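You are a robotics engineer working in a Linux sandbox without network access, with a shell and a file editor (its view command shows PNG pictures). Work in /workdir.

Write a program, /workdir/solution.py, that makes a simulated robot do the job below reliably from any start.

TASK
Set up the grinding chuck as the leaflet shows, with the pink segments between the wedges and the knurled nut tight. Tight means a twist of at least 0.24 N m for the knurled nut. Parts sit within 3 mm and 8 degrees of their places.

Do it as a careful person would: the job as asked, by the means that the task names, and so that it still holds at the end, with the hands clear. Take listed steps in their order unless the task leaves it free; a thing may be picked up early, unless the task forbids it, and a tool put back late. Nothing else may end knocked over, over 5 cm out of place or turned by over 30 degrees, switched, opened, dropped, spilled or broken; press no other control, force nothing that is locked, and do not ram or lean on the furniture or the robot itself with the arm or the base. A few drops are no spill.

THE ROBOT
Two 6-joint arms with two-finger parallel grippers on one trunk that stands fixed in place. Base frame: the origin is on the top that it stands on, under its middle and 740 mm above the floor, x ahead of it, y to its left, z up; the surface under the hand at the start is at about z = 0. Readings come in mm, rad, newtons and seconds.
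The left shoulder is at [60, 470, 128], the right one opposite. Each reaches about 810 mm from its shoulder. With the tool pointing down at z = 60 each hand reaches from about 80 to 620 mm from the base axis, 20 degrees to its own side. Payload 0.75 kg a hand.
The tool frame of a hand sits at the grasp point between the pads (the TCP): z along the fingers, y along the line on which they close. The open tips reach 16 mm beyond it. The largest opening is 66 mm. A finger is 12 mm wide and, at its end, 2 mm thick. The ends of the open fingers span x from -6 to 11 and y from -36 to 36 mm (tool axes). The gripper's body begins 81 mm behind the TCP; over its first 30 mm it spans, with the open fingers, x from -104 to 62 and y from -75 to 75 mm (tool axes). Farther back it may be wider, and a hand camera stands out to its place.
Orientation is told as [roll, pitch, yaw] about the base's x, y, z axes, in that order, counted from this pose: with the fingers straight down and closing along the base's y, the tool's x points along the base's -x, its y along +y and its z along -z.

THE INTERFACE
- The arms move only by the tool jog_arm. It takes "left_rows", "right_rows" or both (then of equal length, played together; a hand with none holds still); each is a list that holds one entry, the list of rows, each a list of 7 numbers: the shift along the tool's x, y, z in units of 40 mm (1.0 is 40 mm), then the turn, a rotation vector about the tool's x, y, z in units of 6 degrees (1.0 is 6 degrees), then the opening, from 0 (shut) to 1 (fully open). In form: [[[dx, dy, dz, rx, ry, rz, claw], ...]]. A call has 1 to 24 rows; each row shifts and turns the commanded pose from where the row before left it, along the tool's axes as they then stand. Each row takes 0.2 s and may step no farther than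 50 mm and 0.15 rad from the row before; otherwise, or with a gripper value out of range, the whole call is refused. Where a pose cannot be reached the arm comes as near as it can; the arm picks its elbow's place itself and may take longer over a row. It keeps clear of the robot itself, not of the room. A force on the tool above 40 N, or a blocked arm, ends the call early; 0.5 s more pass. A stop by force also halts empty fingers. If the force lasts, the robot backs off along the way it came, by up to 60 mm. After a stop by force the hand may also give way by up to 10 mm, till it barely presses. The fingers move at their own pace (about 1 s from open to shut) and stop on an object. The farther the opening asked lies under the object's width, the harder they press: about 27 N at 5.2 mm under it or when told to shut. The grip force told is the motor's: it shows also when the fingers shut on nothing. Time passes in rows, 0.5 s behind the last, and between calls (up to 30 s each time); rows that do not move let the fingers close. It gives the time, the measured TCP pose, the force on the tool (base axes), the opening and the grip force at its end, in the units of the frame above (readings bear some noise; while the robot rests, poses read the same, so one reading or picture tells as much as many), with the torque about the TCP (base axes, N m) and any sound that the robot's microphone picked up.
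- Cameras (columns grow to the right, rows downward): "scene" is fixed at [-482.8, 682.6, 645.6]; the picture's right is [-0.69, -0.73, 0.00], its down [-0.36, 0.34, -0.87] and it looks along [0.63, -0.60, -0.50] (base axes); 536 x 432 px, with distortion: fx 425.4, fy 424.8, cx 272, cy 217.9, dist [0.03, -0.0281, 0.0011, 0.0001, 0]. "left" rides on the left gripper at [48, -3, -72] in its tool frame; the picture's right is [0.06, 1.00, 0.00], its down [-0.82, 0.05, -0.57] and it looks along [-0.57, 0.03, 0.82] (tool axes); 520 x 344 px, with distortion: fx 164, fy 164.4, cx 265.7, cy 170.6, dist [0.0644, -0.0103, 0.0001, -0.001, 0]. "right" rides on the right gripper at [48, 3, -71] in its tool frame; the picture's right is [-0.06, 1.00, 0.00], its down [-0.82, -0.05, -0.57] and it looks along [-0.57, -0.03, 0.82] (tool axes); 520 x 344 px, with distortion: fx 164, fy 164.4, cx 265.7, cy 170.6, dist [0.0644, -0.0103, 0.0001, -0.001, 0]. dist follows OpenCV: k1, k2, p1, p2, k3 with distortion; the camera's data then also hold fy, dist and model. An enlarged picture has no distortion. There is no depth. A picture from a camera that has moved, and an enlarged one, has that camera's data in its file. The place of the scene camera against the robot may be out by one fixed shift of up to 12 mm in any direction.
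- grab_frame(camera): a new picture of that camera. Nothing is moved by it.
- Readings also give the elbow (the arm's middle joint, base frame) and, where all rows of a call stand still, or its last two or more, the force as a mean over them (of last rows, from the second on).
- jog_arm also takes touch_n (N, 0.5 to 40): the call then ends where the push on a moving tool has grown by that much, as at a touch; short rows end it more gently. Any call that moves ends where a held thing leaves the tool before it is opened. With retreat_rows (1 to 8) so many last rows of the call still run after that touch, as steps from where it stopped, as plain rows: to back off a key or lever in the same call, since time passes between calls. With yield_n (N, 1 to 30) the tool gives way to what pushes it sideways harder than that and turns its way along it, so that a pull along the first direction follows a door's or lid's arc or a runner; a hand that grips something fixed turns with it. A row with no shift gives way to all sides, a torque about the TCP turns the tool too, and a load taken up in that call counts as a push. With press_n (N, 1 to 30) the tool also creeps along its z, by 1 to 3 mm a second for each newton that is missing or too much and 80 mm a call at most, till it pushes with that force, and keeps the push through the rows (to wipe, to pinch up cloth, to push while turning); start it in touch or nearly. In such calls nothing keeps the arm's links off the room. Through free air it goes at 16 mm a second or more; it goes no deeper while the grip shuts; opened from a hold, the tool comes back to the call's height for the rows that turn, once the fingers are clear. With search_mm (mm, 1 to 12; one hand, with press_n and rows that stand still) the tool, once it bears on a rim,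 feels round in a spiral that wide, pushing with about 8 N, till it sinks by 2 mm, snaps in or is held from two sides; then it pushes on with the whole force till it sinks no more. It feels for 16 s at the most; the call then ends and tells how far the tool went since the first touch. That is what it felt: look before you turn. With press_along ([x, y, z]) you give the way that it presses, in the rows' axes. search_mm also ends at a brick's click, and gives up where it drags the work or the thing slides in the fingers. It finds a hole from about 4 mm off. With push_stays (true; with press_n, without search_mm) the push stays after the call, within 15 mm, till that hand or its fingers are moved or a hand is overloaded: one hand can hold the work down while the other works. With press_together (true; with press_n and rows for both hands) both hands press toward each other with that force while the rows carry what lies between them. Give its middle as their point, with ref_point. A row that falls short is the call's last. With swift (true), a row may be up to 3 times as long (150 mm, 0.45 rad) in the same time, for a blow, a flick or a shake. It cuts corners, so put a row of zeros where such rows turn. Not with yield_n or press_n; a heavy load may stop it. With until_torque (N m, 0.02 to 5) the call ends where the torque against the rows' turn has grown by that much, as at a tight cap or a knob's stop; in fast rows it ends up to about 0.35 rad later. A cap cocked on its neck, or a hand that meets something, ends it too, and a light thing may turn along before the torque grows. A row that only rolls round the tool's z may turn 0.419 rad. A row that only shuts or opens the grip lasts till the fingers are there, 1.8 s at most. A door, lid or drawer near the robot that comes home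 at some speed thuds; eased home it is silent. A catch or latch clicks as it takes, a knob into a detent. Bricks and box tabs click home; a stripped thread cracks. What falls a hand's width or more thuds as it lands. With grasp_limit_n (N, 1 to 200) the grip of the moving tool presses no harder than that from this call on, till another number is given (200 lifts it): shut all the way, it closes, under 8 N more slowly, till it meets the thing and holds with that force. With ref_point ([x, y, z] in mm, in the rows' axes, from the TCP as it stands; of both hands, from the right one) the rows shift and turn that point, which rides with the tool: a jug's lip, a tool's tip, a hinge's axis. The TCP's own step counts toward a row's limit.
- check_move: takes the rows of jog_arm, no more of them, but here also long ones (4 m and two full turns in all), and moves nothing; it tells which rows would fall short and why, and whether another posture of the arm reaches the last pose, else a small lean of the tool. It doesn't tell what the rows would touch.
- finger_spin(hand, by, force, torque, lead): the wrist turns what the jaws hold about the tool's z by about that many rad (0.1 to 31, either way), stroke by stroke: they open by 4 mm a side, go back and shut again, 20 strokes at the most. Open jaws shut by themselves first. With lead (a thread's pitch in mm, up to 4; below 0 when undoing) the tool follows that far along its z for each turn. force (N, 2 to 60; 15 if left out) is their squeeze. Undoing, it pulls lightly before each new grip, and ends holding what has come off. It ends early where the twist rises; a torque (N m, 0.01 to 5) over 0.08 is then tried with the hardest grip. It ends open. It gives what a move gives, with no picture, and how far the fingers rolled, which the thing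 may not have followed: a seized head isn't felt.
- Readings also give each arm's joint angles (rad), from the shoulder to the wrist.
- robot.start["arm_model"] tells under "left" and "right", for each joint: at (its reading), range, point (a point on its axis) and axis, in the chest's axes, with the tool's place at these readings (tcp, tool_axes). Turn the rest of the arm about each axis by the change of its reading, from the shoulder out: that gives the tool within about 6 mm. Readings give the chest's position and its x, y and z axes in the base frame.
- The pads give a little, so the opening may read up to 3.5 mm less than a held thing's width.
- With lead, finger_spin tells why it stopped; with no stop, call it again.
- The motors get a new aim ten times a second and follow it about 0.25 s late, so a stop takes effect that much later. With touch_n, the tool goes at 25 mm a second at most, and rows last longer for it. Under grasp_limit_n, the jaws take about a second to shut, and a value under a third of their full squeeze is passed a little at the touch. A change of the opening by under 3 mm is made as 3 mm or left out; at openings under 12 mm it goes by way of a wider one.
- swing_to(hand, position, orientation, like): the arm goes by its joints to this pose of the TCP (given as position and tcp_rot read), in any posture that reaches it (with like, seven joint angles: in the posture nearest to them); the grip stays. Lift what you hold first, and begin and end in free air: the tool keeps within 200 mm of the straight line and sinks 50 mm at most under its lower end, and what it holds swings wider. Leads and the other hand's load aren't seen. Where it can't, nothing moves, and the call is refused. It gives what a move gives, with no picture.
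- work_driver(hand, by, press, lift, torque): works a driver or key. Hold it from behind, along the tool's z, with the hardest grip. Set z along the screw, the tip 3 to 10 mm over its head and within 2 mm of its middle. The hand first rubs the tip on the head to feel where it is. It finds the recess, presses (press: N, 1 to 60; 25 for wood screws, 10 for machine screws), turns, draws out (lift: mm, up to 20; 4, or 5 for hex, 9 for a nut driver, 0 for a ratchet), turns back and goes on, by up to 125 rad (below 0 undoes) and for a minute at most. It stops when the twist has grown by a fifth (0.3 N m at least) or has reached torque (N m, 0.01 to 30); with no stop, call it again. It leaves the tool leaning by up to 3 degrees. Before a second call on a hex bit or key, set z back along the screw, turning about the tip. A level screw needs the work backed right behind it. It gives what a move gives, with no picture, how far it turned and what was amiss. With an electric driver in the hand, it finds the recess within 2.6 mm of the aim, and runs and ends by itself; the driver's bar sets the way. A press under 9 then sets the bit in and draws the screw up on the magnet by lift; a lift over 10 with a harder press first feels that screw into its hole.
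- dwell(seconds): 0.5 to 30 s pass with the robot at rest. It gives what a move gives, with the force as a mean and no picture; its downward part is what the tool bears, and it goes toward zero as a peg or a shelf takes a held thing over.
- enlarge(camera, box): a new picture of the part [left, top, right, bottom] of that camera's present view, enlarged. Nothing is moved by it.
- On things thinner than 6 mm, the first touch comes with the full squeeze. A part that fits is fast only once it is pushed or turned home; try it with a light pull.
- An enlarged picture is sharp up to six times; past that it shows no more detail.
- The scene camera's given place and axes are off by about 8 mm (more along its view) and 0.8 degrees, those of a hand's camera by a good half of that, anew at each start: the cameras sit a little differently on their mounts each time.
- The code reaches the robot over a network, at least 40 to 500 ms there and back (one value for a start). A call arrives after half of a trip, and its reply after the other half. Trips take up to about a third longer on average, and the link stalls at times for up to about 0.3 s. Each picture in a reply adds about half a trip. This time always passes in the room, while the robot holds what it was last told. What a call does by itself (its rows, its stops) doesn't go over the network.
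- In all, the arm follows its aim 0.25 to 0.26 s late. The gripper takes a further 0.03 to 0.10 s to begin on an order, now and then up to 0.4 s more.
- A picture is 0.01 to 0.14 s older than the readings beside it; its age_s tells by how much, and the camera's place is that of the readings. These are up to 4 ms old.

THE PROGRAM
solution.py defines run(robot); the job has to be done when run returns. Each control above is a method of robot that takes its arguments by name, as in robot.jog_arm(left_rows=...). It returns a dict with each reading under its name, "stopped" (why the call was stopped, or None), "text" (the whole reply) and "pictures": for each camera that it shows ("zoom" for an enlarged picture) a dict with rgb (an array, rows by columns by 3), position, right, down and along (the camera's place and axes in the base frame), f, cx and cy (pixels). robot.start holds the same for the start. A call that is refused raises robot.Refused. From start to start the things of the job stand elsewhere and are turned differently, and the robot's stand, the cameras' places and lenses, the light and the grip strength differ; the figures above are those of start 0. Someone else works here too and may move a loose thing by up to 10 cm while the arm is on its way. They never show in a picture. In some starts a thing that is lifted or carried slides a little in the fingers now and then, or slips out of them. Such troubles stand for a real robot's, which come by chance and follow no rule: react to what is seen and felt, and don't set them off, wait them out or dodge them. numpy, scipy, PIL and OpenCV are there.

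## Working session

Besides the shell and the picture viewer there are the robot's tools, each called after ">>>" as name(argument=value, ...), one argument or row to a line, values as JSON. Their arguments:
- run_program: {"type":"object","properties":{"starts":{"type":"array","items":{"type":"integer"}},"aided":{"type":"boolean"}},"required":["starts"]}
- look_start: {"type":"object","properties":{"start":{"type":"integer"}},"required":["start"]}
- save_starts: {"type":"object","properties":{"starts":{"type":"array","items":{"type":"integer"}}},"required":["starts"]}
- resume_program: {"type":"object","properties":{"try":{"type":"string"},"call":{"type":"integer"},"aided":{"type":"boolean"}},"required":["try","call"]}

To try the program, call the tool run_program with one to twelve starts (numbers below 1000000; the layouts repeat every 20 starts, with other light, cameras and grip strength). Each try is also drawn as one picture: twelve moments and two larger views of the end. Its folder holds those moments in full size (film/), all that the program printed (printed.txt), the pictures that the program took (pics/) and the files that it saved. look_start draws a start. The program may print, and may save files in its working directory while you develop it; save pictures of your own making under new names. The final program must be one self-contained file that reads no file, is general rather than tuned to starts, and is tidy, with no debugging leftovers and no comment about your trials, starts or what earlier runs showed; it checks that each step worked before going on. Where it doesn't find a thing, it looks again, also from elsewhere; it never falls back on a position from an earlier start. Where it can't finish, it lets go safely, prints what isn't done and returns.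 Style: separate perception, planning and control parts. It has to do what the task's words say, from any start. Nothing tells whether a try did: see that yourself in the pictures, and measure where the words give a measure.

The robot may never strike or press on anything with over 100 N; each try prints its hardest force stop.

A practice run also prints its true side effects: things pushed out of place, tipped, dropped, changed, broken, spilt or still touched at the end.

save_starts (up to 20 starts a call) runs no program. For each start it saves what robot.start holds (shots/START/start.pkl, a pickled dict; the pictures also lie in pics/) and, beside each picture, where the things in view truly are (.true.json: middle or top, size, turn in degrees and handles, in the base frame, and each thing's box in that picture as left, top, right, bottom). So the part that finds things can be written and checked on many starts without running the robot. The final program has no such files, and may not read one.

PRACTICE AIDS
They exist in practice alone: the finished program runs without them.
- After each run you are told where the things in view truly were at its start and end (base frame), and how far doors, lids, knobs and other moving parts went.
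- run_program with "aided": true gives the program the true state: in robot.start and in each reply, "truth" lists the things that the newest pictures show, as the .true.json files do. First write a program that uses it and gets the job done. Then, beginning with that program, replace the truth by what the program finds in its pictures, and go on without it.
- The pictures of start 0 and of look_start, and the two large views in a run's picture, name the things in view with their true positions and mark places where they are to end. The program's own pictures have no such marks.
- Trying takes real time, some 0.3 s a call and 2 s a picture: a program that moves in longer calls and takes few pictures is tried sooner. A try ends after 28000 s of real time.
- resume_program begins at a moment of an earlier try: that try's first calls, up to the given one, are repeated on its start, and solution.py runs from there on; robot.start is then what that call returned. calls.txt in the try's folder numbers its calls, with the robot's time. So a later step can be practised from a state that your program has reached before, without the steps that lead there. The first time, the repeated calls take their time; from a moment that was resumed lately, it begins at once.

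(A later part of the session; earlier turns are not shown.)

>>> run_program(
  starts=[140,142,144,145,147,148,149,150,151,152],
  aided=true,
)

```text
start 140: the program ran to its end; ended at 1680 s after 950 calls; force stops 0; side effects: none; picture: runs/023_start140/film.png
truly, at the start (base frame, mm): steel wedge middle [3.0, -108.0, 11.0], turned 8.0 degrees; grinding segment middle [169.0, 212.0, 32.0], turned -5.0 degrees; steel wedge middle [0.0, -244.0, 11.0], turned 33.0 degrees; grinding segment middle [171.0, 145.0, 32.0], turned 30.0 degrees; steel wedge middle [62.0, -207.0, 11.0], turned 2.0 degrees; grinding segment middle [14.0, 334.0, 32.0], turned -24.0 degrees; steel wedge middle [138.0, -119.0, 11.0], turned -20.0 degrees; grinding segment middle [75.0, 155.0, 32.0], turned 63.0 degrees; steel wedge middle [12.0, -163.0, 11.0], turned 6.0 degrees; grinding segment middle [6.0, 172.0, 32.0], turned -8.0 degrees; steel wedge middle [52.0, -283.0, 11.0], turned -43.0 degrees; grinding segment middle [75.0, 259.0, 32.0], turned 155.0 degrees; star clamp middle [279.0, 314.0, 8.0], turned -19.0 degrees; thick washer middle [210.0, -120.0, 4.0], turned 77.0 degrees; knurled nut middle [201.0, -247.0, 8.0], turned -118.0 degrees; leaflet middle [375.0, -31.0, 133.0], turned -92.0 degrees
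truly, at the end (base frame, mm): steel wedge middle [217.0, 29.0, 25.0], turned 30.0 degrees; grinding segment middle [194.0, -51.0, 46.0], turned -59.0 degrees; steel wedge middle [216.0, -31.0, 25.0], turned -30.0 degrees; grinding segment middle [224.0, -1.0, 46.0], turned 0.0 degrees; steel wedge middle [113.0, 29.0, 25.0], turned 150.0 degrees; grinding segment middle [196.0, 51.0, 46.0], turned 59.0 degrees; steel wedge middle [164.0, 59.0, 25.0], turned 93.0 degrees; grinding segment middle [134.0, 51.0, 46.0], turned 120.0 degrees; steel wedge middle [165.0, -60.0, 25.0], turned -89.0 degrees; grinding segment middle [134.0, -52.0, 46.0], turned -120.0 degrees; steel wedge middle [113.0, -30.0, 25.0], turned -150.0 degrees; grinding segment middle [104.0, 0.0, 46.0], turned 179.0 degrees; star clamp middle [165.0, -1.0, 44.0], turned -91.0 degrees; thick washer middle [164.0, 0.0, 56.0], turned 77.0 degrees; knurled nut middle [165.0, 0.0, 67.0], turned -24.0 degrees; leaflet middle [375.0, -31.0, 133.0], turned -92.0 degrees
Trying again: the left arm stopped in row 9 (left hand): the held thing left the tool.
Trying again: the pink segment does not sit right.
Trying again: the left arm stopped in row 8 (left hand): the held thing left the tool.

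start 142: the program ran to its end; ended at 964 s after 720 calls; force stops 0; side effects: none; picture: runs/023_start142/film.png
truly, at the start (base frame, mm): steel wedge middle [31.0, -162.0, 11.0], turned -7.0 degrees; grinding segment middle [27.0, 138.0, 32.0], turned 28.0 degrees; grinding segment middle [23.0, 206.0, 32.0], turned -9.0 degrees; steel wedge middle [86.0, -261.0, 11.0], turned 3.0 degrees; grinding segment middle [48.0, 339.0, 32.0], turned -15.0 degrees; steel wedge middle [203.0, -129.0, 11.0], turned -22.0 degrees; grinding segment middle [215.0, 147.0, 32.0], turned -35.0 degrees; steel wedge middle [130.0, -230.0, 11.0], turned -33.0 degrees; grinding segment middle [161.0, 191.0, 32.0], turned -20.0 degrees; steel wedge middle [112.0, -318.0, 11.0], turned -27.0 degrees; grinding segment middle [139.0, 259.0, 32.0], turned -82.0 degrees; star clamp middle [257.0, 308.0, 8.0], turned 161.0 degrees; thick washer middle [139.0, -129.0, 4.0], turned -36.0 degrees; knurled nut middle [213.0, -241.0, 8.0], turned -69.0 degrees
truly, at the end (base frame, mm): steel wedge middle [113.0, 30.0, 25.0], turned 150.0 degrees; grinding segment middle [194.0, -53.0, 46.0], turned -60.0 degrees; steel wedge middle [216.0, -30.0, 25.0], turned -30.0 degrees; grinding segment middle [135.0, 52.0, 46.0], turned 120.0 degrees; steel wedge middle [165.0, -60.0, 25.0], turned -90.0 degrees; grinding segment middle [225.0, -1.0, 46.0], turned 0.0 degrees; steel wedge middle [113.0, -29.0, 25.0], turned -150.0 degrees; grinding segment middle [135.0, -52.0, 46.0], turned -120.0 degrees; steel wedge middle [165.0, 59.0, 25.0], turned 91.0 degrees; grinding segment middle [195.0, 52.0, 46.0], turned 60.0 degrees; steel wedge middle [217.0, 30.0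, 25.0], turned 30.0 degrees; grinding segment middle [106.0, 1.0, 46.0], turned 180.0 degrees; star clamp middle [165.0, 0.0, 44.0], turned 150.0 degrees; knurled nut middle [165.0, 0.0, 67.0], turned 48.0 degrees; leaflet middle [376.0, -49.0, 133.0], turned -87.0 degrees; chuck body middle [165.0, 0.0, 34.0], turned -90.0 degrees
Trying again: the hand would meet the robot at the pink segment.

start 144: the program ran to its end; ended at 1097 s after 694 calls; force stops 0; side effects: none; picture: runs/023_start144/film.png
truly, at the start (base frame, mm): steel wedge middle [165.0, -215.0, 11.0], turned 0.0 degrees; grinding segment middle [41.0, 147.0, 32.0], turned 115.0 degrees; grinding segment middle [11.0, 257.0, 32.0], turned -3.0 degrees; steel wedge middle [-1.0, -192.0, 11.0], turned 35.0 degrees; grinding segment middle [67.0, 331.0, 10.0], turned 135.0 degrees; steel wedge middle [226.0, -190.0, 11.0], turned -21.0 degrees; grinding segment middle [164.0, 218.0, 32.0], turned -26.0 degrees; steel wedge middle [124.0, -231.0, 11.0], turned -20.0 degrees; grinding segment middle [77.0, 242.0, 32.0], turned -35.0 degrees; steel wedge middle [31.0, -291.0, 11.0], turned -129.0 degrees; grinding segment middle [138.0, 305.0, 32.0], turned -9.0 degrees; star clamp middle [245.0, 376.0, 8.0], turned -103.0 degrees; thick washer middle [133.0, 143.0, 4.0], turned 27.0 degrees; knurled nut middle [226.0, -276.0, 8.0], turned -2.0 degrees
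truly, at the end (base frame, mm): steel wedge middle [114.0, 30.0, 25.0], turned 150.0 degrees; grinding segment middle [105.0, 0.0, 46.0], turned -180.0 degrees; steel wedge middle [165.0, -60.0, 25.0], turned -90.0 degrees; grinding segment middle [135.0, -52.0, 46.0], turned -120.0 degrees; steel wedge middle [165.0, 60.0, 25.0], turned 90.0 degrees; grinding segment middle [225.0, 1.0, 46.0], turned 0.0 degrees; steel wedge middle [217.0, -30.0, 25.0], turned -30.0 degrees; grinding segment middle [195.0, 52.0, 46.0], turned 60.0 degrees; steel wedge middle [217.0, 30.0, 25.0], turned 30.0 degrees; grinding segment middle [196.0, -52.0, 46.0], turned -60.0 degrees; steel wedge middle [113.0, -29.0, 25.0], turned -150.0 degrees; grinding segment middle [136.0, 52.0, 46.0], turned 120.0 degrees; star clamp middle [165.0, -1.0, 44.0], turned -150.0 degrees; knurled nut middle [165.0, 0.0, 67.0], turned 10.0 degrees; leaflet middle [363.0, -74.0, 133.0], turned -90.0 degrees; chuck body middle [165.0, 0.0, 34.0], turned -90.0 degrees

start 145: the program ran to its end; ended at 1017 s after 768 calls; force stops 0; side effects: none; picture: runs/023_start145/film.png
truly, at the start (base frame, mm): steel wedge middle [39.0, -145.0, 11.0], turned -11.0 degrees; grinding segment middle [-3.0, 112.0, 32.0], turned 26.0 degrees; steel wedge middle [61.0, -210.0, 11.0], turned 19.0 degrees; grinding segment middle [167.0, 268.0, 32.0], turned 11.0 degrees; steel wedge middle [-23.0, -192.0, 11.0], turned -2.0 degrees; grinding segment middle [-3.0, 227.0, 32.0], turned -20.0 degrees; steel wedge middle [154.0, -112.0, 11.0], turned -15.0 degrees; grinding segment middle [81.0, 122.0, 32.0], turned -46.0 degrees; steel wedge middle [122.0, -222.0, 11.0], turned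 -14.0 degrees; grinding segment middle [76.0, 237.0, 32.0], turned -84.0 degrees; steel wedge middle [152.0, -341.0, 11.0], turned -6.0 degrees; grinding segment middle [17.0, 292.0, 32.0], turned -157.0 degrees; star clamp middle [295.0, 320.0, 8.0], turned 116.0 degrees; thick washer middle [11.0, -253.0, 4.0], turned 117.0 degrees; knurled nut middle [213.0, -241.0, 8.0], turned -71.0 degrees; leaflet middle [378.0, -114.0, 133.0], turned -87.0 degrees
truly, at the end (base frame, mm): steel wedge middle [113.0, 30.0, 25.0], turned 150.0 degrees; grinding segment middle [195.0, -52.0, 46.0], turned -60.0 degrees; steel wedge middle [165.0, -60.0, 25.0], turned -90.0 degrees; grinding segment middle [194.0, 52.0, 46.0], turned 61.0 degrees; steel wedge middle [217.0, 30.0, 25.0], turned 31.0 degrees; grinding segment middle [134.0, 52.0, 46.0], turned 120.0 degrees; steel wedge middle [165.0, 60.0, 25.0], turned 90.0 degrees; grinding segment middle [225.0, 0.0, 46.0], turned 0.0 degrees; steel wedge middle [113.0, -30.0, 25.0], turned -149.0 degrees; grinding segment middle [136.0, -52.0, 46.0], turned -120.0 degrees; steel wedge middle [217.0, -30.0, 25.0], turned -30.0 degrees; grinding segment middle [105.0, 0.0, 46.0], turned -180.0 degrees; star clamp middle [164.0, 0.0, 44.0], turned 90.0 degrees; knurled nut middle [165.0, 0.0, 67.0], turned 39.0 degrees; leaflet middle [378.0, -114.0, 133.0], turned -87.0 degrees; chuck body middle [165.0, 0.0, 34.0], turned -90.0 degrees
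Trying again: the fingers slid off the nut.
Trying again: the fingers do not get round the nut.

start 147: the program ran to its end; ended at 1257 s after 769 calls; force stops 0; side effects: none; picture: runs/023_start147/film.png
truly, at the start (base frame, mm): steel wedge middle [41.0, -89.0, 11.0], turned 85.0 degrees; grinding segment middle [20.0, 120.0, 32.0], turned -12.0 degrees; steel wedge middle [80.0, -159.0, 11.0], turned 17.0 degrees; grinding segment middle [148.0, 140.0, 32.0], turned 1.0 degrees; steel wedge middle [48.0, -288.0, 11.0], turned -14.0 degrees; grinding segment middle [22.0, 289.0, 32.0], turned 21.0 degrees; steel wedge middle [157.0, -167.0, 11.0], turned 46.0 degrees; grinding segment middle [96.0, 131.0, 32.0], turned -16.0 degrees; steel wedge middle [89.0, -228.0, 11.0], turned -11.0 degrees; grinding segment middle [212.0, 184.0, 32.0], turned -32.0 degrees; steel wedge middle [222.0, -223.0, 11.0], turned -45.0 degrees; grinding segment middle [4.0, 226.0, 32.0], turned -10.0 degrees; star clamp middle [224.0, 327.0, 8.0], turned 45.0 degrees; thick washer middle [-9.0, -227.0, 4.0], turned 22.0 degrees; knurled nut middle [187.0, -281.0, 8.0], turned 141.0 degrees; leaflet middle [371.0, -43.0, 133.0], turned -91.0 degrees
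truly, at the end (base frame, mm): steel wedge middle [217.0, -31.0, 25.0], turned -29.0 degrees; grinding segment middle [196.0, -52.0, 46.0], turned -60.0 degrees; steel wedge middle [165.0, 60.0, 25.0], turned 90.0 degrees; grinding segment middle [136.0, -52.0, 46.0], turned -120.0 degrees; steel wedge middle [165.0, -60.0, 25.0], turned -90.0 degrees; grinding segment middle [225.0, 0.0, 46.0], turned 1.0 degrees; steel wedge middle [113.0, 29.0, 25.0], turned 150.0 degrees; grinding segment middle [195.0, 52.0, 46.0], turned 60.0 degrees; steel wedge middle [114.0, -30.0, 25.0], turned -150.0 degrees; grinding segment middle [106.0, -1.0, 46.0], turned -180.0 degrees; steel wedge middle [217.0, 30.0, 25.0], turned 31.0 degrees; grinding segment middle [136.0, 51.0, 46.0], turned 121.0 degrees; star clamp middle [165.0, -1.0, 44.0], turned -30.0 degrees; knurled nut middle [165.0, 0.0, 67.0], turned -110.0 degrees; leaflet middle [371.0, -43.0, 133.0], turned -91.0 degrees; chuck body middle [165.0, 0.0, 34.0], turned -90.0 degrees
Trying again: the left arm stopped in row 6 (left hand): the held thing left the tool.
Trying again: the left arm stopped in row 7 (left hand): the held thing left the tool.

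start 148: the program ran to its end; ended at 769 s after 521 calls; force stops 0; side effects: none; picture: runs/023_start148/film.png
truly, at the start (base frame, mm): steel wedge middle [38.0, -181.0, 11.0], turned 157.0 degrees; grinding segment middle [-10.0, 97.0, 32.0], turned -165.0 degrees; steel wedge middle [71.0, -249.0, 11.0], turned -9.0 degrees; grinding segment middle [146.0, 113.0, 32.0], turned -4.0 degrees; steel wedge middle [190.0, -350.0, 11.0], turned -17.0 degrees; grinding segment middle [36.0, 171.0, 32.0], turned 21.0 degrees; steel wedge middle [95.0, -178.0, 11.0], turned -15.0 degrees; grinding segment middle [64.0, 95.0, 32.0], turned -36.0 degrees; steel wedge middle [236.0, -180.0, 11.0], turned -14.0 degrees; grinding segment middle [191.0, 85.0, 32.0], turned 7.0 degrees; steel wedge middle [65.0, -315.0, 11.0], turned 26.0 degrees; grinding segment middle [136.0, 233.0, 32.0], turned 0.0 degrees; star clamp middle [228.0, 302.0, 8.0], turned -95.0 degrees; thick washer middle [130.0, -338.0, 4.0], turned -64.0 degrees; knurled nut middle [185.0, -247.0, 8.0], turned -73.0 degrees; leaflet middle [372.0, -67.0, 133.0], turned -88.0 degrees
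truly, at the end (base frame, mm): steel wedge middle [113.0, -20.0, 25.0], turned 150.0 degrees; grinding segment middle [225.0, -49.0, 46.0], turned 0.0 degrees; steel wedge middle [165.0, 10.0, 25.0], turned 90.0 degrees; grinding segment middle [195.0, -101.0, 46.0], turned -60.0 degrees; steel wedge middle [165.0, -109.0, 25.0], turned -90.0 degrees; grinding segment middle [194.0, 2.0, 46.0], turned 60.0 degrees; steel wedge middle [113.0, -80.0, 25.0], turned -149.0 degrees; grinding segment middle [106.0, -50.0, 46.0], turned -180.0 degrees; steel wedge middle [217.0, -20.0, 25.0], turned 30.0 degrees; grinding segment middle [136.0, -102.0, 46.0], turned -120.0 degrees; steel wedge middle [217.0, -79.0, 25.0], turned -30.0 degrees; grinding segment middle [135.0, 1.0, 46.0], turned 120.0 degrees; star clamp middle [228.0, 302.0, 8.0], turned -95.0 degrees; thick washer middle [130.0, -338.0, 4.0], turned -64.0 degrees; knurled nut middle [185.0, -247.0, 8.0], turned -73.0 degrees; leaflet middle [372.0, -67.0, 133.0], turned -88.0 degrees
Trying again: the steel wedge is not where it was.
Giving up: the left arm cannot reach its target.
Not done: 1 x star clamp not in place.
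Not done: 1 x thick washer not in place.
Not done: 1 x knurled nut not in place.
Not done: the nut is not known to be tight; it took 0.00 N m.

start 149: the program ran to its end; ended at 949 s after 716 calls; force stops 0; side effects: none; picture: runs/023_start149/film.png
truly, at the start (base frame, mm): steel wedge middle [60.0, -152.0, 11.0], turned 92.0 degrees; grinding segment middle [4.0, 124.0, 32.0], turned 27.0 degrees; steel wedge middle [22.0, -202.0, 11.0], turned 6.0 degrees; grinding segment middle [18.0, 222.0, 32.0], turned 8.0 degrees; steel wedge middle [174.0, -337.0, 11.0], turned -3.0 degrees; grinding segment middle [21.0, 325.0, 32.0], turned -1.0 degrees; steel wedge middle [139.0, -156.0, 11.0], turned -48.0 degrees; grinding segment middle [61.0, 124.0, 32.0], turned -37.0 degrees; steel wedge middle [115.0, -208.0, 11.0], turned 14.0 degrees; grinding segment middle [174.0, 120.0, 32.0], turned -3.0 degrees; steel wedge middle [178.0, -242.0, 11.0], turned -43.0 degrees; grinding segment middle [147.0, 332.0, 32.0], turned -24.0 degrees; star clamp middle [274.0, 323.0, 8.0], turned -31.0 degrees; thick washer middle [-12.0, -88.0, 4.0], turned -165.0 degrees; knurled nut middle [217.0, -132.0, 8.0], turned -125.0 degrees; leaflet middle [372.0, -10.0, 133.0], turned -92.0 degrees
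truly, at the end (base frame, mm): steel wedge middle [113.0, 30.0, 25.0], turned 150.0 degrees; grinding segment middle [105.0, -1.0, 46.0], turned 180.0 degrees; steel wedge middle [113.0, -30.0, 25.0], turned -150.0 degrees; grinding segment middle [134.0, 52.0, 46.0], turned 121.0 degrees; steel wedge middle [165.0, 60.0, 25.0], turned 90.0 degrees; grinding segment middle [195.0, -52.0, 46.0], turned -60.0 degrees; steel wedge middle [216.0, -30.0, 25.0], turned -30.0 degrees; grinding segment middle [136.0, -52.0, 46.0], turned -119.0 degrees; steel wedge middle [165.0, -60.0, 25.0], turned -90.0 degrees; grinding segment middle [194.0, 51.0, 46.0], turned 60.0 degrees; steel wedge middle [216.0, 30.0, 25.0], turned 30.0 degrees; grinding segment middle [224.0, 0.0, 46.0], turned 0.0 degrees; star clamp middle [164.0, 0.0, 44.0], turned -90.0 degrees; knurled nut middle [165.0, 0.0, 67.0], turned -34.0 degrees; leaflet middle [372.0, -10.0, 133.0], turned -92.0 degrees; chuck body middle [165.0, 0.0, 34.0], turned -90.0 degrees
Trying again: the thick washer is not where it was.
Trying again: the fingers do not get round the nut.

start 150: the program ran to its end; ended at 672 s after 522 calls; force stops 0; side effects: none; picture: runs/023_start150/film.png
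truly, at the start (base frame, mm): steel wedge middle [46.0, -115.0, 11.0], turned 137.0 degrees; grinding segment middle [51.0, 91.0, 32.0], turned -179.0 degrees; steel wedge middle [53.0, -202.0, 11.0], turned 139.0 degrees; grinding segment middle [0.0, 148.0, 32.0], turned -2.0 degrees; steel wedge middle [-2.0, -229.0, 11.0], turned -80.0 degrees; grinding segment middle [48.0, 236.0, 32.0], turned -17.0 degrees; steel wedge middle [204.0, -218.0, 11.0], turned 22.0 degrees; grinding segment middle [101.0, 80.0, 32.0], turned -16.0 degrees; steel wedge middle [67.0, -267.0, 11.0], turned 86.0 degrees; grinding segment middle [159.0, 94.0, 32.0], turned -7.0 degrees; steel wedge middle [228.0, -381.0, 11.0], turned -13.0 degrees; grinding segment middle [-4.0, 222.0, 32.0], turned 18.0 degrees; star clamp middle [203.0, 232.0, 8.0], turned -81.0 degrees; thick washer middle [221.0, -164.0, 4.0], turned -99.0 degrees; knurled nut middle [172.0, -278.0, 8.0], turned -83.0 degrees; leaflet middle [369.0, -131.0, 133.0], turned -87.0 degrees
truly, at the end (base frame, mm): steel wedge middle [113.0, -80.0, 25.0], turned -150.0 degrees; grinding segment middle [136.0, -102.0, 46.0], turned -120.0 degrees; steel wedge middle [113.0, -20.0, 25.0], turned 150.0 degrees; grinding segment middle [135.0, 1.0, 46.0], turned 121.0 degrees; steel wedge middle [217.0, -79.0, 25.0], turned -30.0 degrees; grinding segment middle [195.0, 1.0, 46.0], turned 60.0 degrees; steel wedge middle [217.0, -20.0, 25.0], turned 30.0 degrees; grinding segment middle [195.0, -102.0, 46.0], turned -60.0 degrees; steel wedge middle [165.0, 10.0, 25.0], turned 90.0 degrees; grinding segment middle [105.0, -51.0, 46.0], turned -180.0 degrees; steel wedge middle [165.0, -110.0, 25.0], turned -90.0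 degrees; grinding segment middle [225.0, -49.0, 46.0], turned 1.0 degrees; star clamp middle [203.0, 232.0, 8.0], turned -81.0 degrees; thick washer middle [221.0, -164.0, 4.0], turned -99.0 degrees; knurled nut middle [172.0, -278.0, 8.0], turned -83.0 degrees; leaflet middle [369.0, -131.0, 133.0], turned -87.0 degrees
Giving up: the left arm cannot reach its target.
Not done: 1 x star clamp not in place.
Not done: 1 x thick washer not in place.
Not done: 1 x knurled nut not in place.
Not done: the nut is not known to be tight; it took 0.00 N m.

start 151: the program ran to its end; ended at 1039 s after 751 calls; force stops 0; side effects: none; picture: runs/023_start151/film.png
truly, at the start (base frame, mm): steel wedge middle [27.0, -133.0, 11.0], turned 3.0 degrees; grinding segment middle [23.0, 87.0, 32.0], turned -20.0 degrees; steel wedge middle [7.0, -245.0, 11.0], turned 142.0 degrees; grinding segment middle [176.0, 186.0, 32.0], turned -66.0 degrees; steel wedge middle [-12.0, -160.0, 11.0], turned 8.0 degrees; grinding segment middle [41.0, 343.0, 32.0], turned -24.0 degrees; steel wedge middle [77.0, -153.0, 11.0], turned 22.0 degrees; grinding segment middle [97.0, 174.0, 32.0], turned -4.0 degrees; steel wedge middle [260.0, -235.0, 11.0], turned -40.0 degrees; grinding segment middle [35.0, 174.0, 32.0], turned 5.0 degrees; steel wedge middle [99.0, -238.0, 11.0], turned 12.0 degrees; grinding segment middle [14.0, 261.0, 32.0], turned 40.0 degrees; star clamp middle [257.0, 308.0, 8.0], turned -14.0 degrees; thick washer middle [155.0, 136.0, 4.0], turned 113.0 degrees; knurled nut middle [208.0, -200.0, 8.0], turned 12.0 degrees
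truly, at the end (base frame, mm): steel wedge middle [216.0, -32.0, 25.0], turned -30.0 degrees; grinding segment middle [223.0, -1.0, 46.0], turned 0.0 degrees; steel wedge middle [113.0, 28.0, 25.0], turned 150.0 degrees; grinding segment middle [105.0, -1.0, 46.0], turned 180.0 degrees; steel wedge middle [165.0, -61.0, 25.0], turned -90.0 degrees; grinding segment middle [195.0, 50.0, 46.0], turned 59.0 degrees; steel wedge middle [165.0, 58.0, 25.0], turned 90.0 degrees; grinding segment middle [135.0, -52.0, 46.0], turned -120.0 degrees; steel wedge middle [217.0, 28.0, 25.0], turned 29.0 degrees; grinding segment middle [136.0, 50.0, 46.0], turned 119.0 degrees; steel wedge middle [113.0, -31.0, 25.0], turned -150.0 degrees; grinding segment middle [194.0, -53.0, 46.0], turned -60.0 degrees; star clamp middle [165.0, -2.0, 44.0], turned -30.0 degrees; knurled nut middle [165.0, -2.0, 67.0], turned 126.0 degrees; leaflet middle [394.0, 0.0, 133.0], turned -90.0 degrees; chuck body middle [165.0, -2.0, 34.0], turned -90.0 degrees
Trying again: the right arm stopped in row 1 (right hand): the held thing left the tool.

start 152: the program ran to its end; ended at 1009 s after 742 calls; force stops 0; side effects: none; picture: runs/023_start152/film.png
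truly, at the start (base frame, mm): steel wedge middle [175.0, -148.0, 11.0], turned -44.0 degrees; grinding segment middle [8.0, 149.0, 32.0], turned -4.0 degrees; steel wedge middle [33.0, -190.0, 11.0], turned 21.0 degrees; grinding segment middle [25.0, 244.0, 32.0], turned 4.0 degrees; steel wedge middle [55.0, -321.0, 11.0], turned -17.0 degrees; grinding segment middle [9.0, 333.0, 32.0], turned 10.0 degrees; steel wedge middle [168.0, -205.0, 11.0], turned 21.0 degrees; grinding segment middle [167.0, 145.0, 32.0], turned -6.0 degrees; steel wedge middle [234.0, -263.0, 11.0], turned -8.0 degrees; grinding segment middle [81.0, 200.0, 32.0], turned 42.0 degrees; steel wedge middle [228.0, -316.0, 11.0], turned 8.0 degrees; grinding segment middle [170.0, 230.0, 32.0], turned 104.0 degrees; star clamp middle [245.0, 367.0, 8.0], turned 128.0 degrees; thick washer middle [79.0, -238.0, 4.0], turned 165.0 degrees; knurled nut middle [218.0, -211.0, 8.0], turned 170.0 degrees; leaflet middle [373.0, -105.0, 133.0], turned -87.0 degrees
truly, at the end (base frame, mm): steel wedge middle [165.0, -60.0, 25.0], turned -90.0 degrees; grinding segment middle [136.0, 51.0, 46.0], turned 120.0 degrees; steel wedge middle [165.0, 60.0, 25.0], turned 89.0 degrees; grinding segment middle [195.0, 51.0, 46.0], turned 60.0 degrees; steel wedge middle [217.0, -30.0, 25.0], turned -30.0 degrees; grinding segment middle [225.0, -1.0, 46.0], turned -1.0 degrees; steel wedge middle [113.0, -30.0, 25.0], turned -150.0 degrees; grinding segment middle [134.0, -51.0, 46.0], turned -120.0 degrees; steel wedge middle [217.0, 30.0, 25.0], turned 29.0 degrees; grinding segment middle [194.0, -52.0, 46.0], turned -61.0 degrees; steel wedge middle [113.0, 30.0, 25.0], turned 150.0 degrees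; grinding segment middle [105.0, 1.0, 46.0], turned 180.0 degrees; star clamp middle [165.0, 1.0, 44.0], turned 90.0 degrees; thick washer middle [165.0, 0.0, 56.0], turned 161.0 degrees; knurled nut middle [165.0, 0.0, 67.0], turned -75.0 degrees; leaflet middle [373.0, -105.0, 133.0], turned -87.0 degrees
```

```bash
cd /workdir; ls; ls runs | tail -20; wc -l src/*.py; timeout 300 python3 dev/rep.py 023
```

```text
dev
mont.py
pics
runs
shots
solution.py
src
start0
v
020_start64
020_start68
020_start83
020_start86
020_start94
020_start97
021_start103
021_start106
021_start114
022_start121
023_start140
023_start142
023_start144
023_start145
023_start147
023_start148
023_start149
023_start150
023_start151
023_start152
   97 src/a_geometry.py
  201 src/b_models.py
  186 src/c_fit.py
  202 src/d_find.py
  121 src/e_kin.py
  312 src/f_plan.py
  222 src/g_arm.py
  190 src/h_look.py
  362 src/i_hand.py
 1893 total
023_start140 n=15 worst (1.4, 0, 'wedge') tilt 0 chuck [165.   0.] -90.0 ['0.334'] 950 end t 1680 cpu 106 transfers 19
     368 TROUBLE in travel : the left arm stopped in row 9 (left hand): the held thing left the tool score 0.75
     371  search ['pink segment']
     452  search ['pink segment']
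     582  search ['pink segment']
     672  seat segment 1 False 0.58 155 [ 0.5 -0.7  4.  -0.9  0.1  0.2]
     672 TROUBLE in check_seat : the pink segment does not sit right score 0.58
     714 TROUBLE in travel : the left arm stopped in row 8 (left hand): the held thing left the tool score 0.79
     717  search ['pink segment']
023_start142 n=15 worst (1.4, 0, 'washer') tilt 0 chuck [165.   0.] -90.0 ['0.328'] 720 end t 964 cpu 57 transfers 16
     480 TROUBLE in pick : the hand would meet the robot at the pink segment score 0.81
023_start144 n=15 worst (1.0, 0, 'wedge') tilt 0 chuck [165.   0.] -90.0 ['0.372'] 694 end t 1097 cpu 49 transfers 16
023_start145 n=15 worst (1.0, 0, 'segment') tilt 0 chuck [165.   0.] -90.0 ['0.271', '0.407'] 768 end t 1017 cpu 45 transfers 17
     675 TROUBLE in stroke : the fingers slid off the nut score 0.83
     720 TROUBLE in regrip : the fingers do not get round the nut score 0.83
023_start147 n=15 worst (1.4, 0, 'segment') tilt 0 chuck [165.   0.] -90.0 ['0.385'] 769 end t 1257 cpu 56 transfers 18
     392 TROUBLE in travel : the left arm stopped in row 6 (left hand): the held thing left the tool score 0.7
     395  search ['pink segment']
     593 TROUBLE in travel : the left arm stopped in row 7 (left hand): the held thing left the tool score 0.58
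     596  search ['star clamp']
023_start148 n=15 worst (359.4, 0, 'clamp') tilt 0 chuck [165. -50.] -90.0 [] 521 end t 769 cpu 41 transfers 12
     155 TROUBLE in see_part : the steel wedge is not where it was score 0.03
     158  search ['steel wedge']
     518 TROUBLE in travel : the left arm cannot reach its target score 0.75
    PRINTED ['Giving up: the left arm cannot reach its target.', 'Not done: 1 x star clamp not in place.', 'Not done: 1 x thick washer not in place.', 'Not done: 1 x knurled nut not in place.', 'Not done: the nut is not known to be tight; it took 0.00 N m.']
023_start149 n=15 worst (1.4, 0, 'segment') tilt 0 chuck [165.   0.] -90.0 ['0.342'] 716 end t 949 cpu 45 transfers 17
     546 TROUBLE in see_part : the thick washer is not where it was score 0.16
     550  search ['thick washer']
     671 TROUBLE in regrip : the fingers do not get round the nut score 0.8
023_start150 n=15 worst (286.8, 0, 'clamp') tilt 0 chuck [165. -50.] -90.0 [] 522 end t 672 cpu 45 transfers 11
     519 TROUBLE in travel : the left arm cannot reach its target score 0.72
    PRINTED ['Giving up: the left arm cannot reach its target.', 'Not done: 1 x star clamp not in place.', 'Not done: 1 x thick washer not in place.', 'Not done: 1 x knurled nut not in place.', 'Not done: the nut is not known to be tight; it took 0.00 N m.']
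023_start151 n=15 worst (2.2, 0, 'segment') tilt 0 chuck [165.  -2.] -90.0 ['0.378'] 751 end t 1039 cpu 45 transfers 16
     206 TROUBLE in travel : the right arm stopped in row 1 (right hand): the held thing left the tool score 0.83
     209  search ['steel wedge']
023_start152 n=15 worst (1.4, 0, 'segment') tilt 0 chuck [165.   0.] -90.0 ['0.281', '0.264', '0.298'] 742 end t 1009 cpu 46 transfers 15
```

```bash
cd /workdir; cat src/a_geometry.py src/b_models.py
```

```text
"""Set up the grinding chuck: six wedges, six segments, star clamp, washer and knurled nut.

Lengths are in mm and poses are 4x4 matrices in the base frame unless a name says otherwise.
The arms read their pose badly, so each one is first calibrated against the chuck with its own
camera. Every grasp and insertion is then aimed from a close picture and checked afterwards.
"""
import contextlib
import itertools
import re

import cv2
import numpy as np
from scipy.ndimage import gaussian_filter1d
from scipy.spatial import ConvexHull
from scipy.spatial.transform import Rotation


class Trouble(Exception):
    """A step did not work out as planned."""


class Blocked(Trouble):
    """The robot does not let an arm get to a pose."""


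# ------------------------------------------------------------------------------------ geometry

FINGERS_DOWN = np.diag([-1.0, 1.0, -1.0])
UP = np.array([0.0, 0.0, 1.0])
NO_TRIANGLES = np.zeros((0, 3, 3))


def pose(position=(0, 0, 0), rotation=np.eye(3)):
    T = np.eye(4)
    T[:3, :3], T[:3, 3] = rotation, position
    return T


def turn(vector):
    return cv2.Rodrigues(np.asarray(vector, float))[0]


def twist(d):
    return pose(d[:3], turn(d[3:]))


def untwist(T):
    return np.r_[T[:3, 3], Rotation.from_matrix(T[:3, :3]).as_rotvec()]


def inv(T):
    return pose(-T[:3, :3].T @ T[:3, 3], T[:3, :3].T)


def apply(T, points):
    return points @ T[:3, :3].T + T[:3, 3]


def unit(v):
    return v / np.maximum(np.linalg.norm(v, axis=-1, keepdims=True), 1e-9)


def squared(matrix):
    u, _, vt = np.linalg.svd(matrix)
    return u @ vt


def yawed(degrees, position=(0, 0, 0)):
    return pose(position, turn(UP * np.radians(degrees)))


def pitched(degrees):
    return pose(rotation=turn([0, np.radians(degrees), 0]))


def raised(T, height):
    return pose(UP * height) @ T


def hand_down(position, yaw, pitch=0.0):
    return yawed(yaw, position) @ pose(rotation=FINGERS_DOWN) @ pitched(pitch)


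def yaw_of(T):
    return np.degrees(np.arctan2(T[1, 0], T[0, 0]))


def lean_of(hand):
    return np.degrees(np.arccos(np.clip(-hand[2, 2], -1, 1)))


def angle_between(A, B):
    return np.degrees(np.arccos(np.clip(((A[:3, :3] * B[:3, :3]).sum() - 1) / 2, -1, 1)))


def apart(A, B):
    return np.linalg.norm(A[:2, 3] - B[:2, 3])


# -------------------------------------------------------------------------------------- models
# A loft is a stack of equally long rings of points; neighbouring rings span a band of faces.

def level(outline, z):
    return np.c_[outline, np.full(len(outline), z)]


def lathe(profile, sides=32, centre=(0, 0)):
    angles = np.arange(sides) * 2 * np.pi / sides
    circle = np.c_[np.cos(angles), np.sin(angles)]
    return np.array([level(circle * r + centre, z) for r, z in profile])


def capped(*rings):
    return np.array([rings[0] * 0 + rings[0].mean(0), *rings, rings[-1] * 0 + rings[-1].mean(0)])


def column(radius, height, centre=(0, 0)):
    return capped(*lathe([(radius, 0), (radius, height)], 20, centre))


def prism(outline, height, chamfer=0.0):
    if not chamfer:
        return capped(level(outline, 0), level(outline, height))
    along = unit(np.roll(outline, -1, 0) - outline)
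    inward = np.c_[-along[:, 1], along[:, 0]]
    before = np.roll(inward, 1, 0)
    inner = outline + chamfer * (inward + before) / (1 + (inward * before).sum(1))[:, None]
    return capped(level(inner, 0), level(outline, chamfer), level(outline, height - chamfer), level(inner, height))


def rectangle(x0, x1, y0, y1):
    return np.array([[x0, y0], [x1, y0], [x1, y1], [x0, y1]], float)


def sector(inner_half, outer_half, sag, facets):
    y = np.linspace(-outer_half, outer_half, facets + 1)
    return np.vstack([[-10.5, -inner_half], np.c_[10 - sag * (y / outer_half) ** 2, y], [-10.5, inner_half]])


def collar(radius, height, bore):
    return lathe([(bore, height / 2), (bore, 1), (bore + 1, 0), (radius - 0.6, 0), (radius, 0.6),
                  (radius, height - 0.6), (radius - 0.6, height), (bore + 1, height), (bore, height - 1),
                  (bore, height / 2)])


class Outline:
    """Points strung along lines, to be matched with edges in pictures."""

    def __init__(self, starts, ends, step):
        length = np.linalg.norm(ends - starts, axis=1)
        count = np.maximum(1, np.round(length / step)).astype(int)
        self.line = np.repeat(np.arange(len(count)), count)
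        share = np.concatenate([(np.arange(c) + 0.5) / c for c in count])[:, None]
        self.points = starts[self.line] * (1 - share) + ends[self.line] * share
        self.tangent = unit(ends - starts)[self.line]
        self.weight = np.minimum(1, length / count / step)[self.line]
        self.triangles = NO_TRIANGLES

    def facing(self, eye):
        return np.arange(len(self.points))


class Solid(Outline):
    """Lofts whose creases and silhouettes show as edges; decals add edges but hide nothing."""

    def __init__(self, lofts, step, decals=()):
        triangles, edges = [], []
        for index, loft in enumerate([*lofts, *decals]):
            after = np.roll(loft, -1, 1)
            normal = unit(np.cross(after[1:] - loft[:-1], loft[1:] - after[:-1]))
            if index < len(lofts):
                triangles += [np.stack(corners, 2).reshape(-1, 3, 3) for corners in
                              ((loft[:-1], after[:-1], after[1:]), (loft[:-1], after[1:], loft[1:]))]
            edges += [np.stack(edge, 2).reshape(-1, 4, 3) for edge in
                      ((loft[1:-1], after[1:-1], normal[:-1], normal[1:]),
                       (loft[:-1], loft[1:], normal, np.roll(normal, 1, 1)))]
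        edges = np.vstack(edges)
        bend = (edges[:, 2] * edges[:, 3]).sum(1)
        real = (np.linalg.norm(edges[:, 1] - edges[:, 0], axis=1) > 0.2) & (bend < 0.9999)
        super().__init__(edges[real, 0], edges[real, 1], step)
        self.normals, self.sharp = edges[real, 2:][self.line], bend[real][self.line] < 0.85
        triangles = np.vstack(triangles)
        area = np.linalg.norm(np.cross(*(triangles[:, 1:] - triangles[:, :1]).swapaxes(0, 1)), axis=1)
        self.triangles = triangles[area > 1e-6]
        self.corners = np.unique(self.triangles.reshape(-1, 3).round(3), axis=0)

    def facing(self, eye):
        a, b = (((eye - self.points)[:, None] * self.normals).sum(2) > 0).T
        return np.flatnonzero((a ^ b) | (a & self.sharp))


class Group(Solid):
    """Several (solid, pose) pairs as one shape."""

    def __init__(self, members):
        for name in ("points", "triangles"):
            setattr(self, name, np.concatenate([apply(T, getattr(solid, name)) for solid, T in members]))
        for name in ("tangent", "normals"):
            setattr(self, name, np.concatenate([getattr(solid, name) @ T[:3, :3].T for solid, T in members]))
        for name in ("weight", "sharp"):
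            setattr(self, name, np.concatenate([getattr(solid, name) for solid, _ in members]))


def pin_lofts():
    return [lathe([(3.05, 13), (3.05, 26.3), (2.15, 28), (0, 28)], 16, apply(yawed(a), np.array([60, 0, 0]))[:2])
            for a in range(30, 360, 60)]


def chuck_solid():
    body = lathe([(0, 0), (78, 0), (78, 22.4), (77.4, 23), (72, 23), (70.5, 21.5), (70.5, 13), (48.5, 13),
                  (48.5, 21.5), (47, 23), (0, 23)], 48)
    return Solid([body, lathe([(4.9, 23), (4.9, 65.4), (4.05, 67.3), (0, 67.3)], 16), *pin_lofts()], 2.5)


def star_solid():
    root = np.arcsin(8.05 / 32)
    web = np.linspace(root, np.pi / 3 - root, 5)
    arm = level(np.vstack([[[62, -8.05], [66, -4.05], [66, 4.05], [62, 8.05]], 32 * np.c_[np.cos(web), np.sin(web)]]), 0)
    plate = np.vstack([apply(yawed(a), arm)[:, :2] for a in range(0, 360, 60)])
    hub = lathe([(16, 4), (15, 4), (15, 15.4), (14.4, 16), (6.5, 16), (5.5, 15), (5.5, 4)])
    return Solid([prism(plate, 4), hub], 2.0)


def wedge_solid():
    mouth = [(5.55, 22), (4.55, 22), (3.33, 20.8), (3.33, 20.7)]
    return Solid([prism(sector(10.85, 15, 1.62, 6), 22, 1.2)], 1.0,
                 [lathe(mouth, 20), lathe([(r, 22 - z) for r, z in mouth[::-1]], 20)])


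def finger_outline(gap):
    """Silhouette of both fingertips in the hand's frame."""
    tip = np.array([[-9.44, 2.2, -5.15], [-1.65, 0, 16.85], [8.45, 0, 16.85], [8.45, 1.58, 16.85], [12.76, 11.68, -5.15]])
    both = [(tip + [0, gap / 2, 0]) * [1, side, 1] for side in (1, -1)]
    return Outline(np.vstack([t[:-1] for t in both]), np.vstack([t[1:] for t in both]), 0.7)


def finger_triangles(gap):
    """A hull round the fingers and their rail, in the hand's frame: what they hide from the camera."""
    lofts = [capped(level(rectangle(-30, 22, -80, 80), -100), level(rectangle(-30, 22, -80, 80), -60))]
    for side in (1, -1):
        for base, end in (((-30, 25, -0.5, 38), (-3.5, 9.5, -0.5, 3, 17.7)), ((-22, 37, 2, 33), (-22, 31, 2, 31, -37))):
            rings = [level((rectangle(*box[:4]) + [0, gap / 2])[::side] * [1, side], z) for box, z in ((base, -62), (end, end[4]))]
            lofts.append(capped(*rings))
    return Solid(lofts, 100).triangles


def resting(solid, down):
    """The pose of a part that lies at the origin with this direction of its own downward."""
    rotation = Rotation.align_vectors([-UP], [down])[0].as_matrix()
    corners = solid.corners @ rotation.T
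    middle = rotation @ (UP * solid.corners[:, 2].max() / 2)
    return pose([-middle[0], -middle[1], -corners[:, 2].min()], rotation)


class Kind:
    """A sort of part, standing on its own z = 0.

    repeat is the turn in degrees after which it looks the same, seats are its places in the chuck's
    frame, and entry is how far above its seat it first comes between its guides.
    """

    def __init__(self, name, solid, colour, repeat, seats, entry, other_faces=()):
        self.name, self.solid, self.colour, self.repeat = name, solid, colour, repeat
        self.seats, self.entry = seats, entry
        self.height = solid.corners[:, 2].max()
        self.radius = np.linalg.norm(solid.corners[:, :2], axis=1).max()
        self.middle = UP * self.height / 2
        self.flip = pose(2 * self.middle, np.diag([1.0, -1, -1]))
        self.lying = [resting(solid, face) for face in other_faces]
        self.standing = [yawed(a) for a in range(0, max(repeat, 1), 15)]
        self.fallen = [yawed(a) @ rest for rest in self.lying for a in range(0, 360, 15)]


# Colours are offsets from the table's wood in a picture's two chroma tones.
COLOURS = {"wood": (0, 0), "grey": (-0.39, 0.05), "pink": (-0.05, 0.27), "red": (0.53, 0.51), "brass": (0.9, -0.42)}
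CHUCK = chuck_solid()
PINS = Solid(pin_lofts(), 1.0)
WEDGE = Kind("steel wedge", wedge_solid(), "grey", 360, [yawed(a) @ pose([60, 0, 13.7]) for a in range(30, 360, 60)], 14.5,
             [(-1, 0, 0), (1, 0, 0), (-0.215, 0.977, 0)])
SEGMENT = Kind("pink segment", Solid([prism(sector(15.15, 20.5, 3.05, 8), 64, 1.8)], 1.5), "pink", 360,
               [yawed(a) @ pose([60, 0, 13.6]) for a in range(0, 360, 60)], 22, [(-1, 0, 0), (1, 0, 0), (-0.293, 0.956, 0)])
STAR = Kind("star clamp", star_solid(), "red", 60, [yawed(30, UP * 35.7)], 42)
WASHER = Kind("thick washer", Solid([collar(12, 8, 5.54)], 1.0), "grey", 0, [pose(UP * 51.6)], 16)
NUT = Kind("knurled nut", Solid([collar(16, 15, 5.33)], 1.0), "brass", 0, [pose(UP * 59.4)], 8.3)
KINDS = (WEDGE, SEGMENT, STAR, WASHER, NUT)
TIP = 16.85

# The edge of the table behind the robot; the robot's own post and the feet of its arms, as the room that they take.
TABLE_EDGE = -48
FEET = [(60, 470), (60, -470)]
ROBOT_LOFTS = [capped(*lathe([(20, 80), (20, 500)], 12) + np.array([4, -154])[:, None, None] * [1, 0, 0]),
               column(50, 54), column(32, 92), *(column(r, h, foot) for foot in FEET for r, h in ((108, 90), (49, 144)))]
ROBOT_FACES = Solid(ROBOT_LOFTS, 100).triangles

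# The leaflet is a folded card; its frame lies in the middle of its front edge, x pointing away from the reader.
LEAFLET_SECTION = np.array([[0, 0], [193, 0], [134, 265.0]])
LEAFLET_HALF = 210
LEAFLET = Solid([capped(*(np.insert(LEAFLET_SECTION, 1, y, axis=1) for y in (LEAFLET_HALF, -LEAFLET_HALF)))], 6)
```

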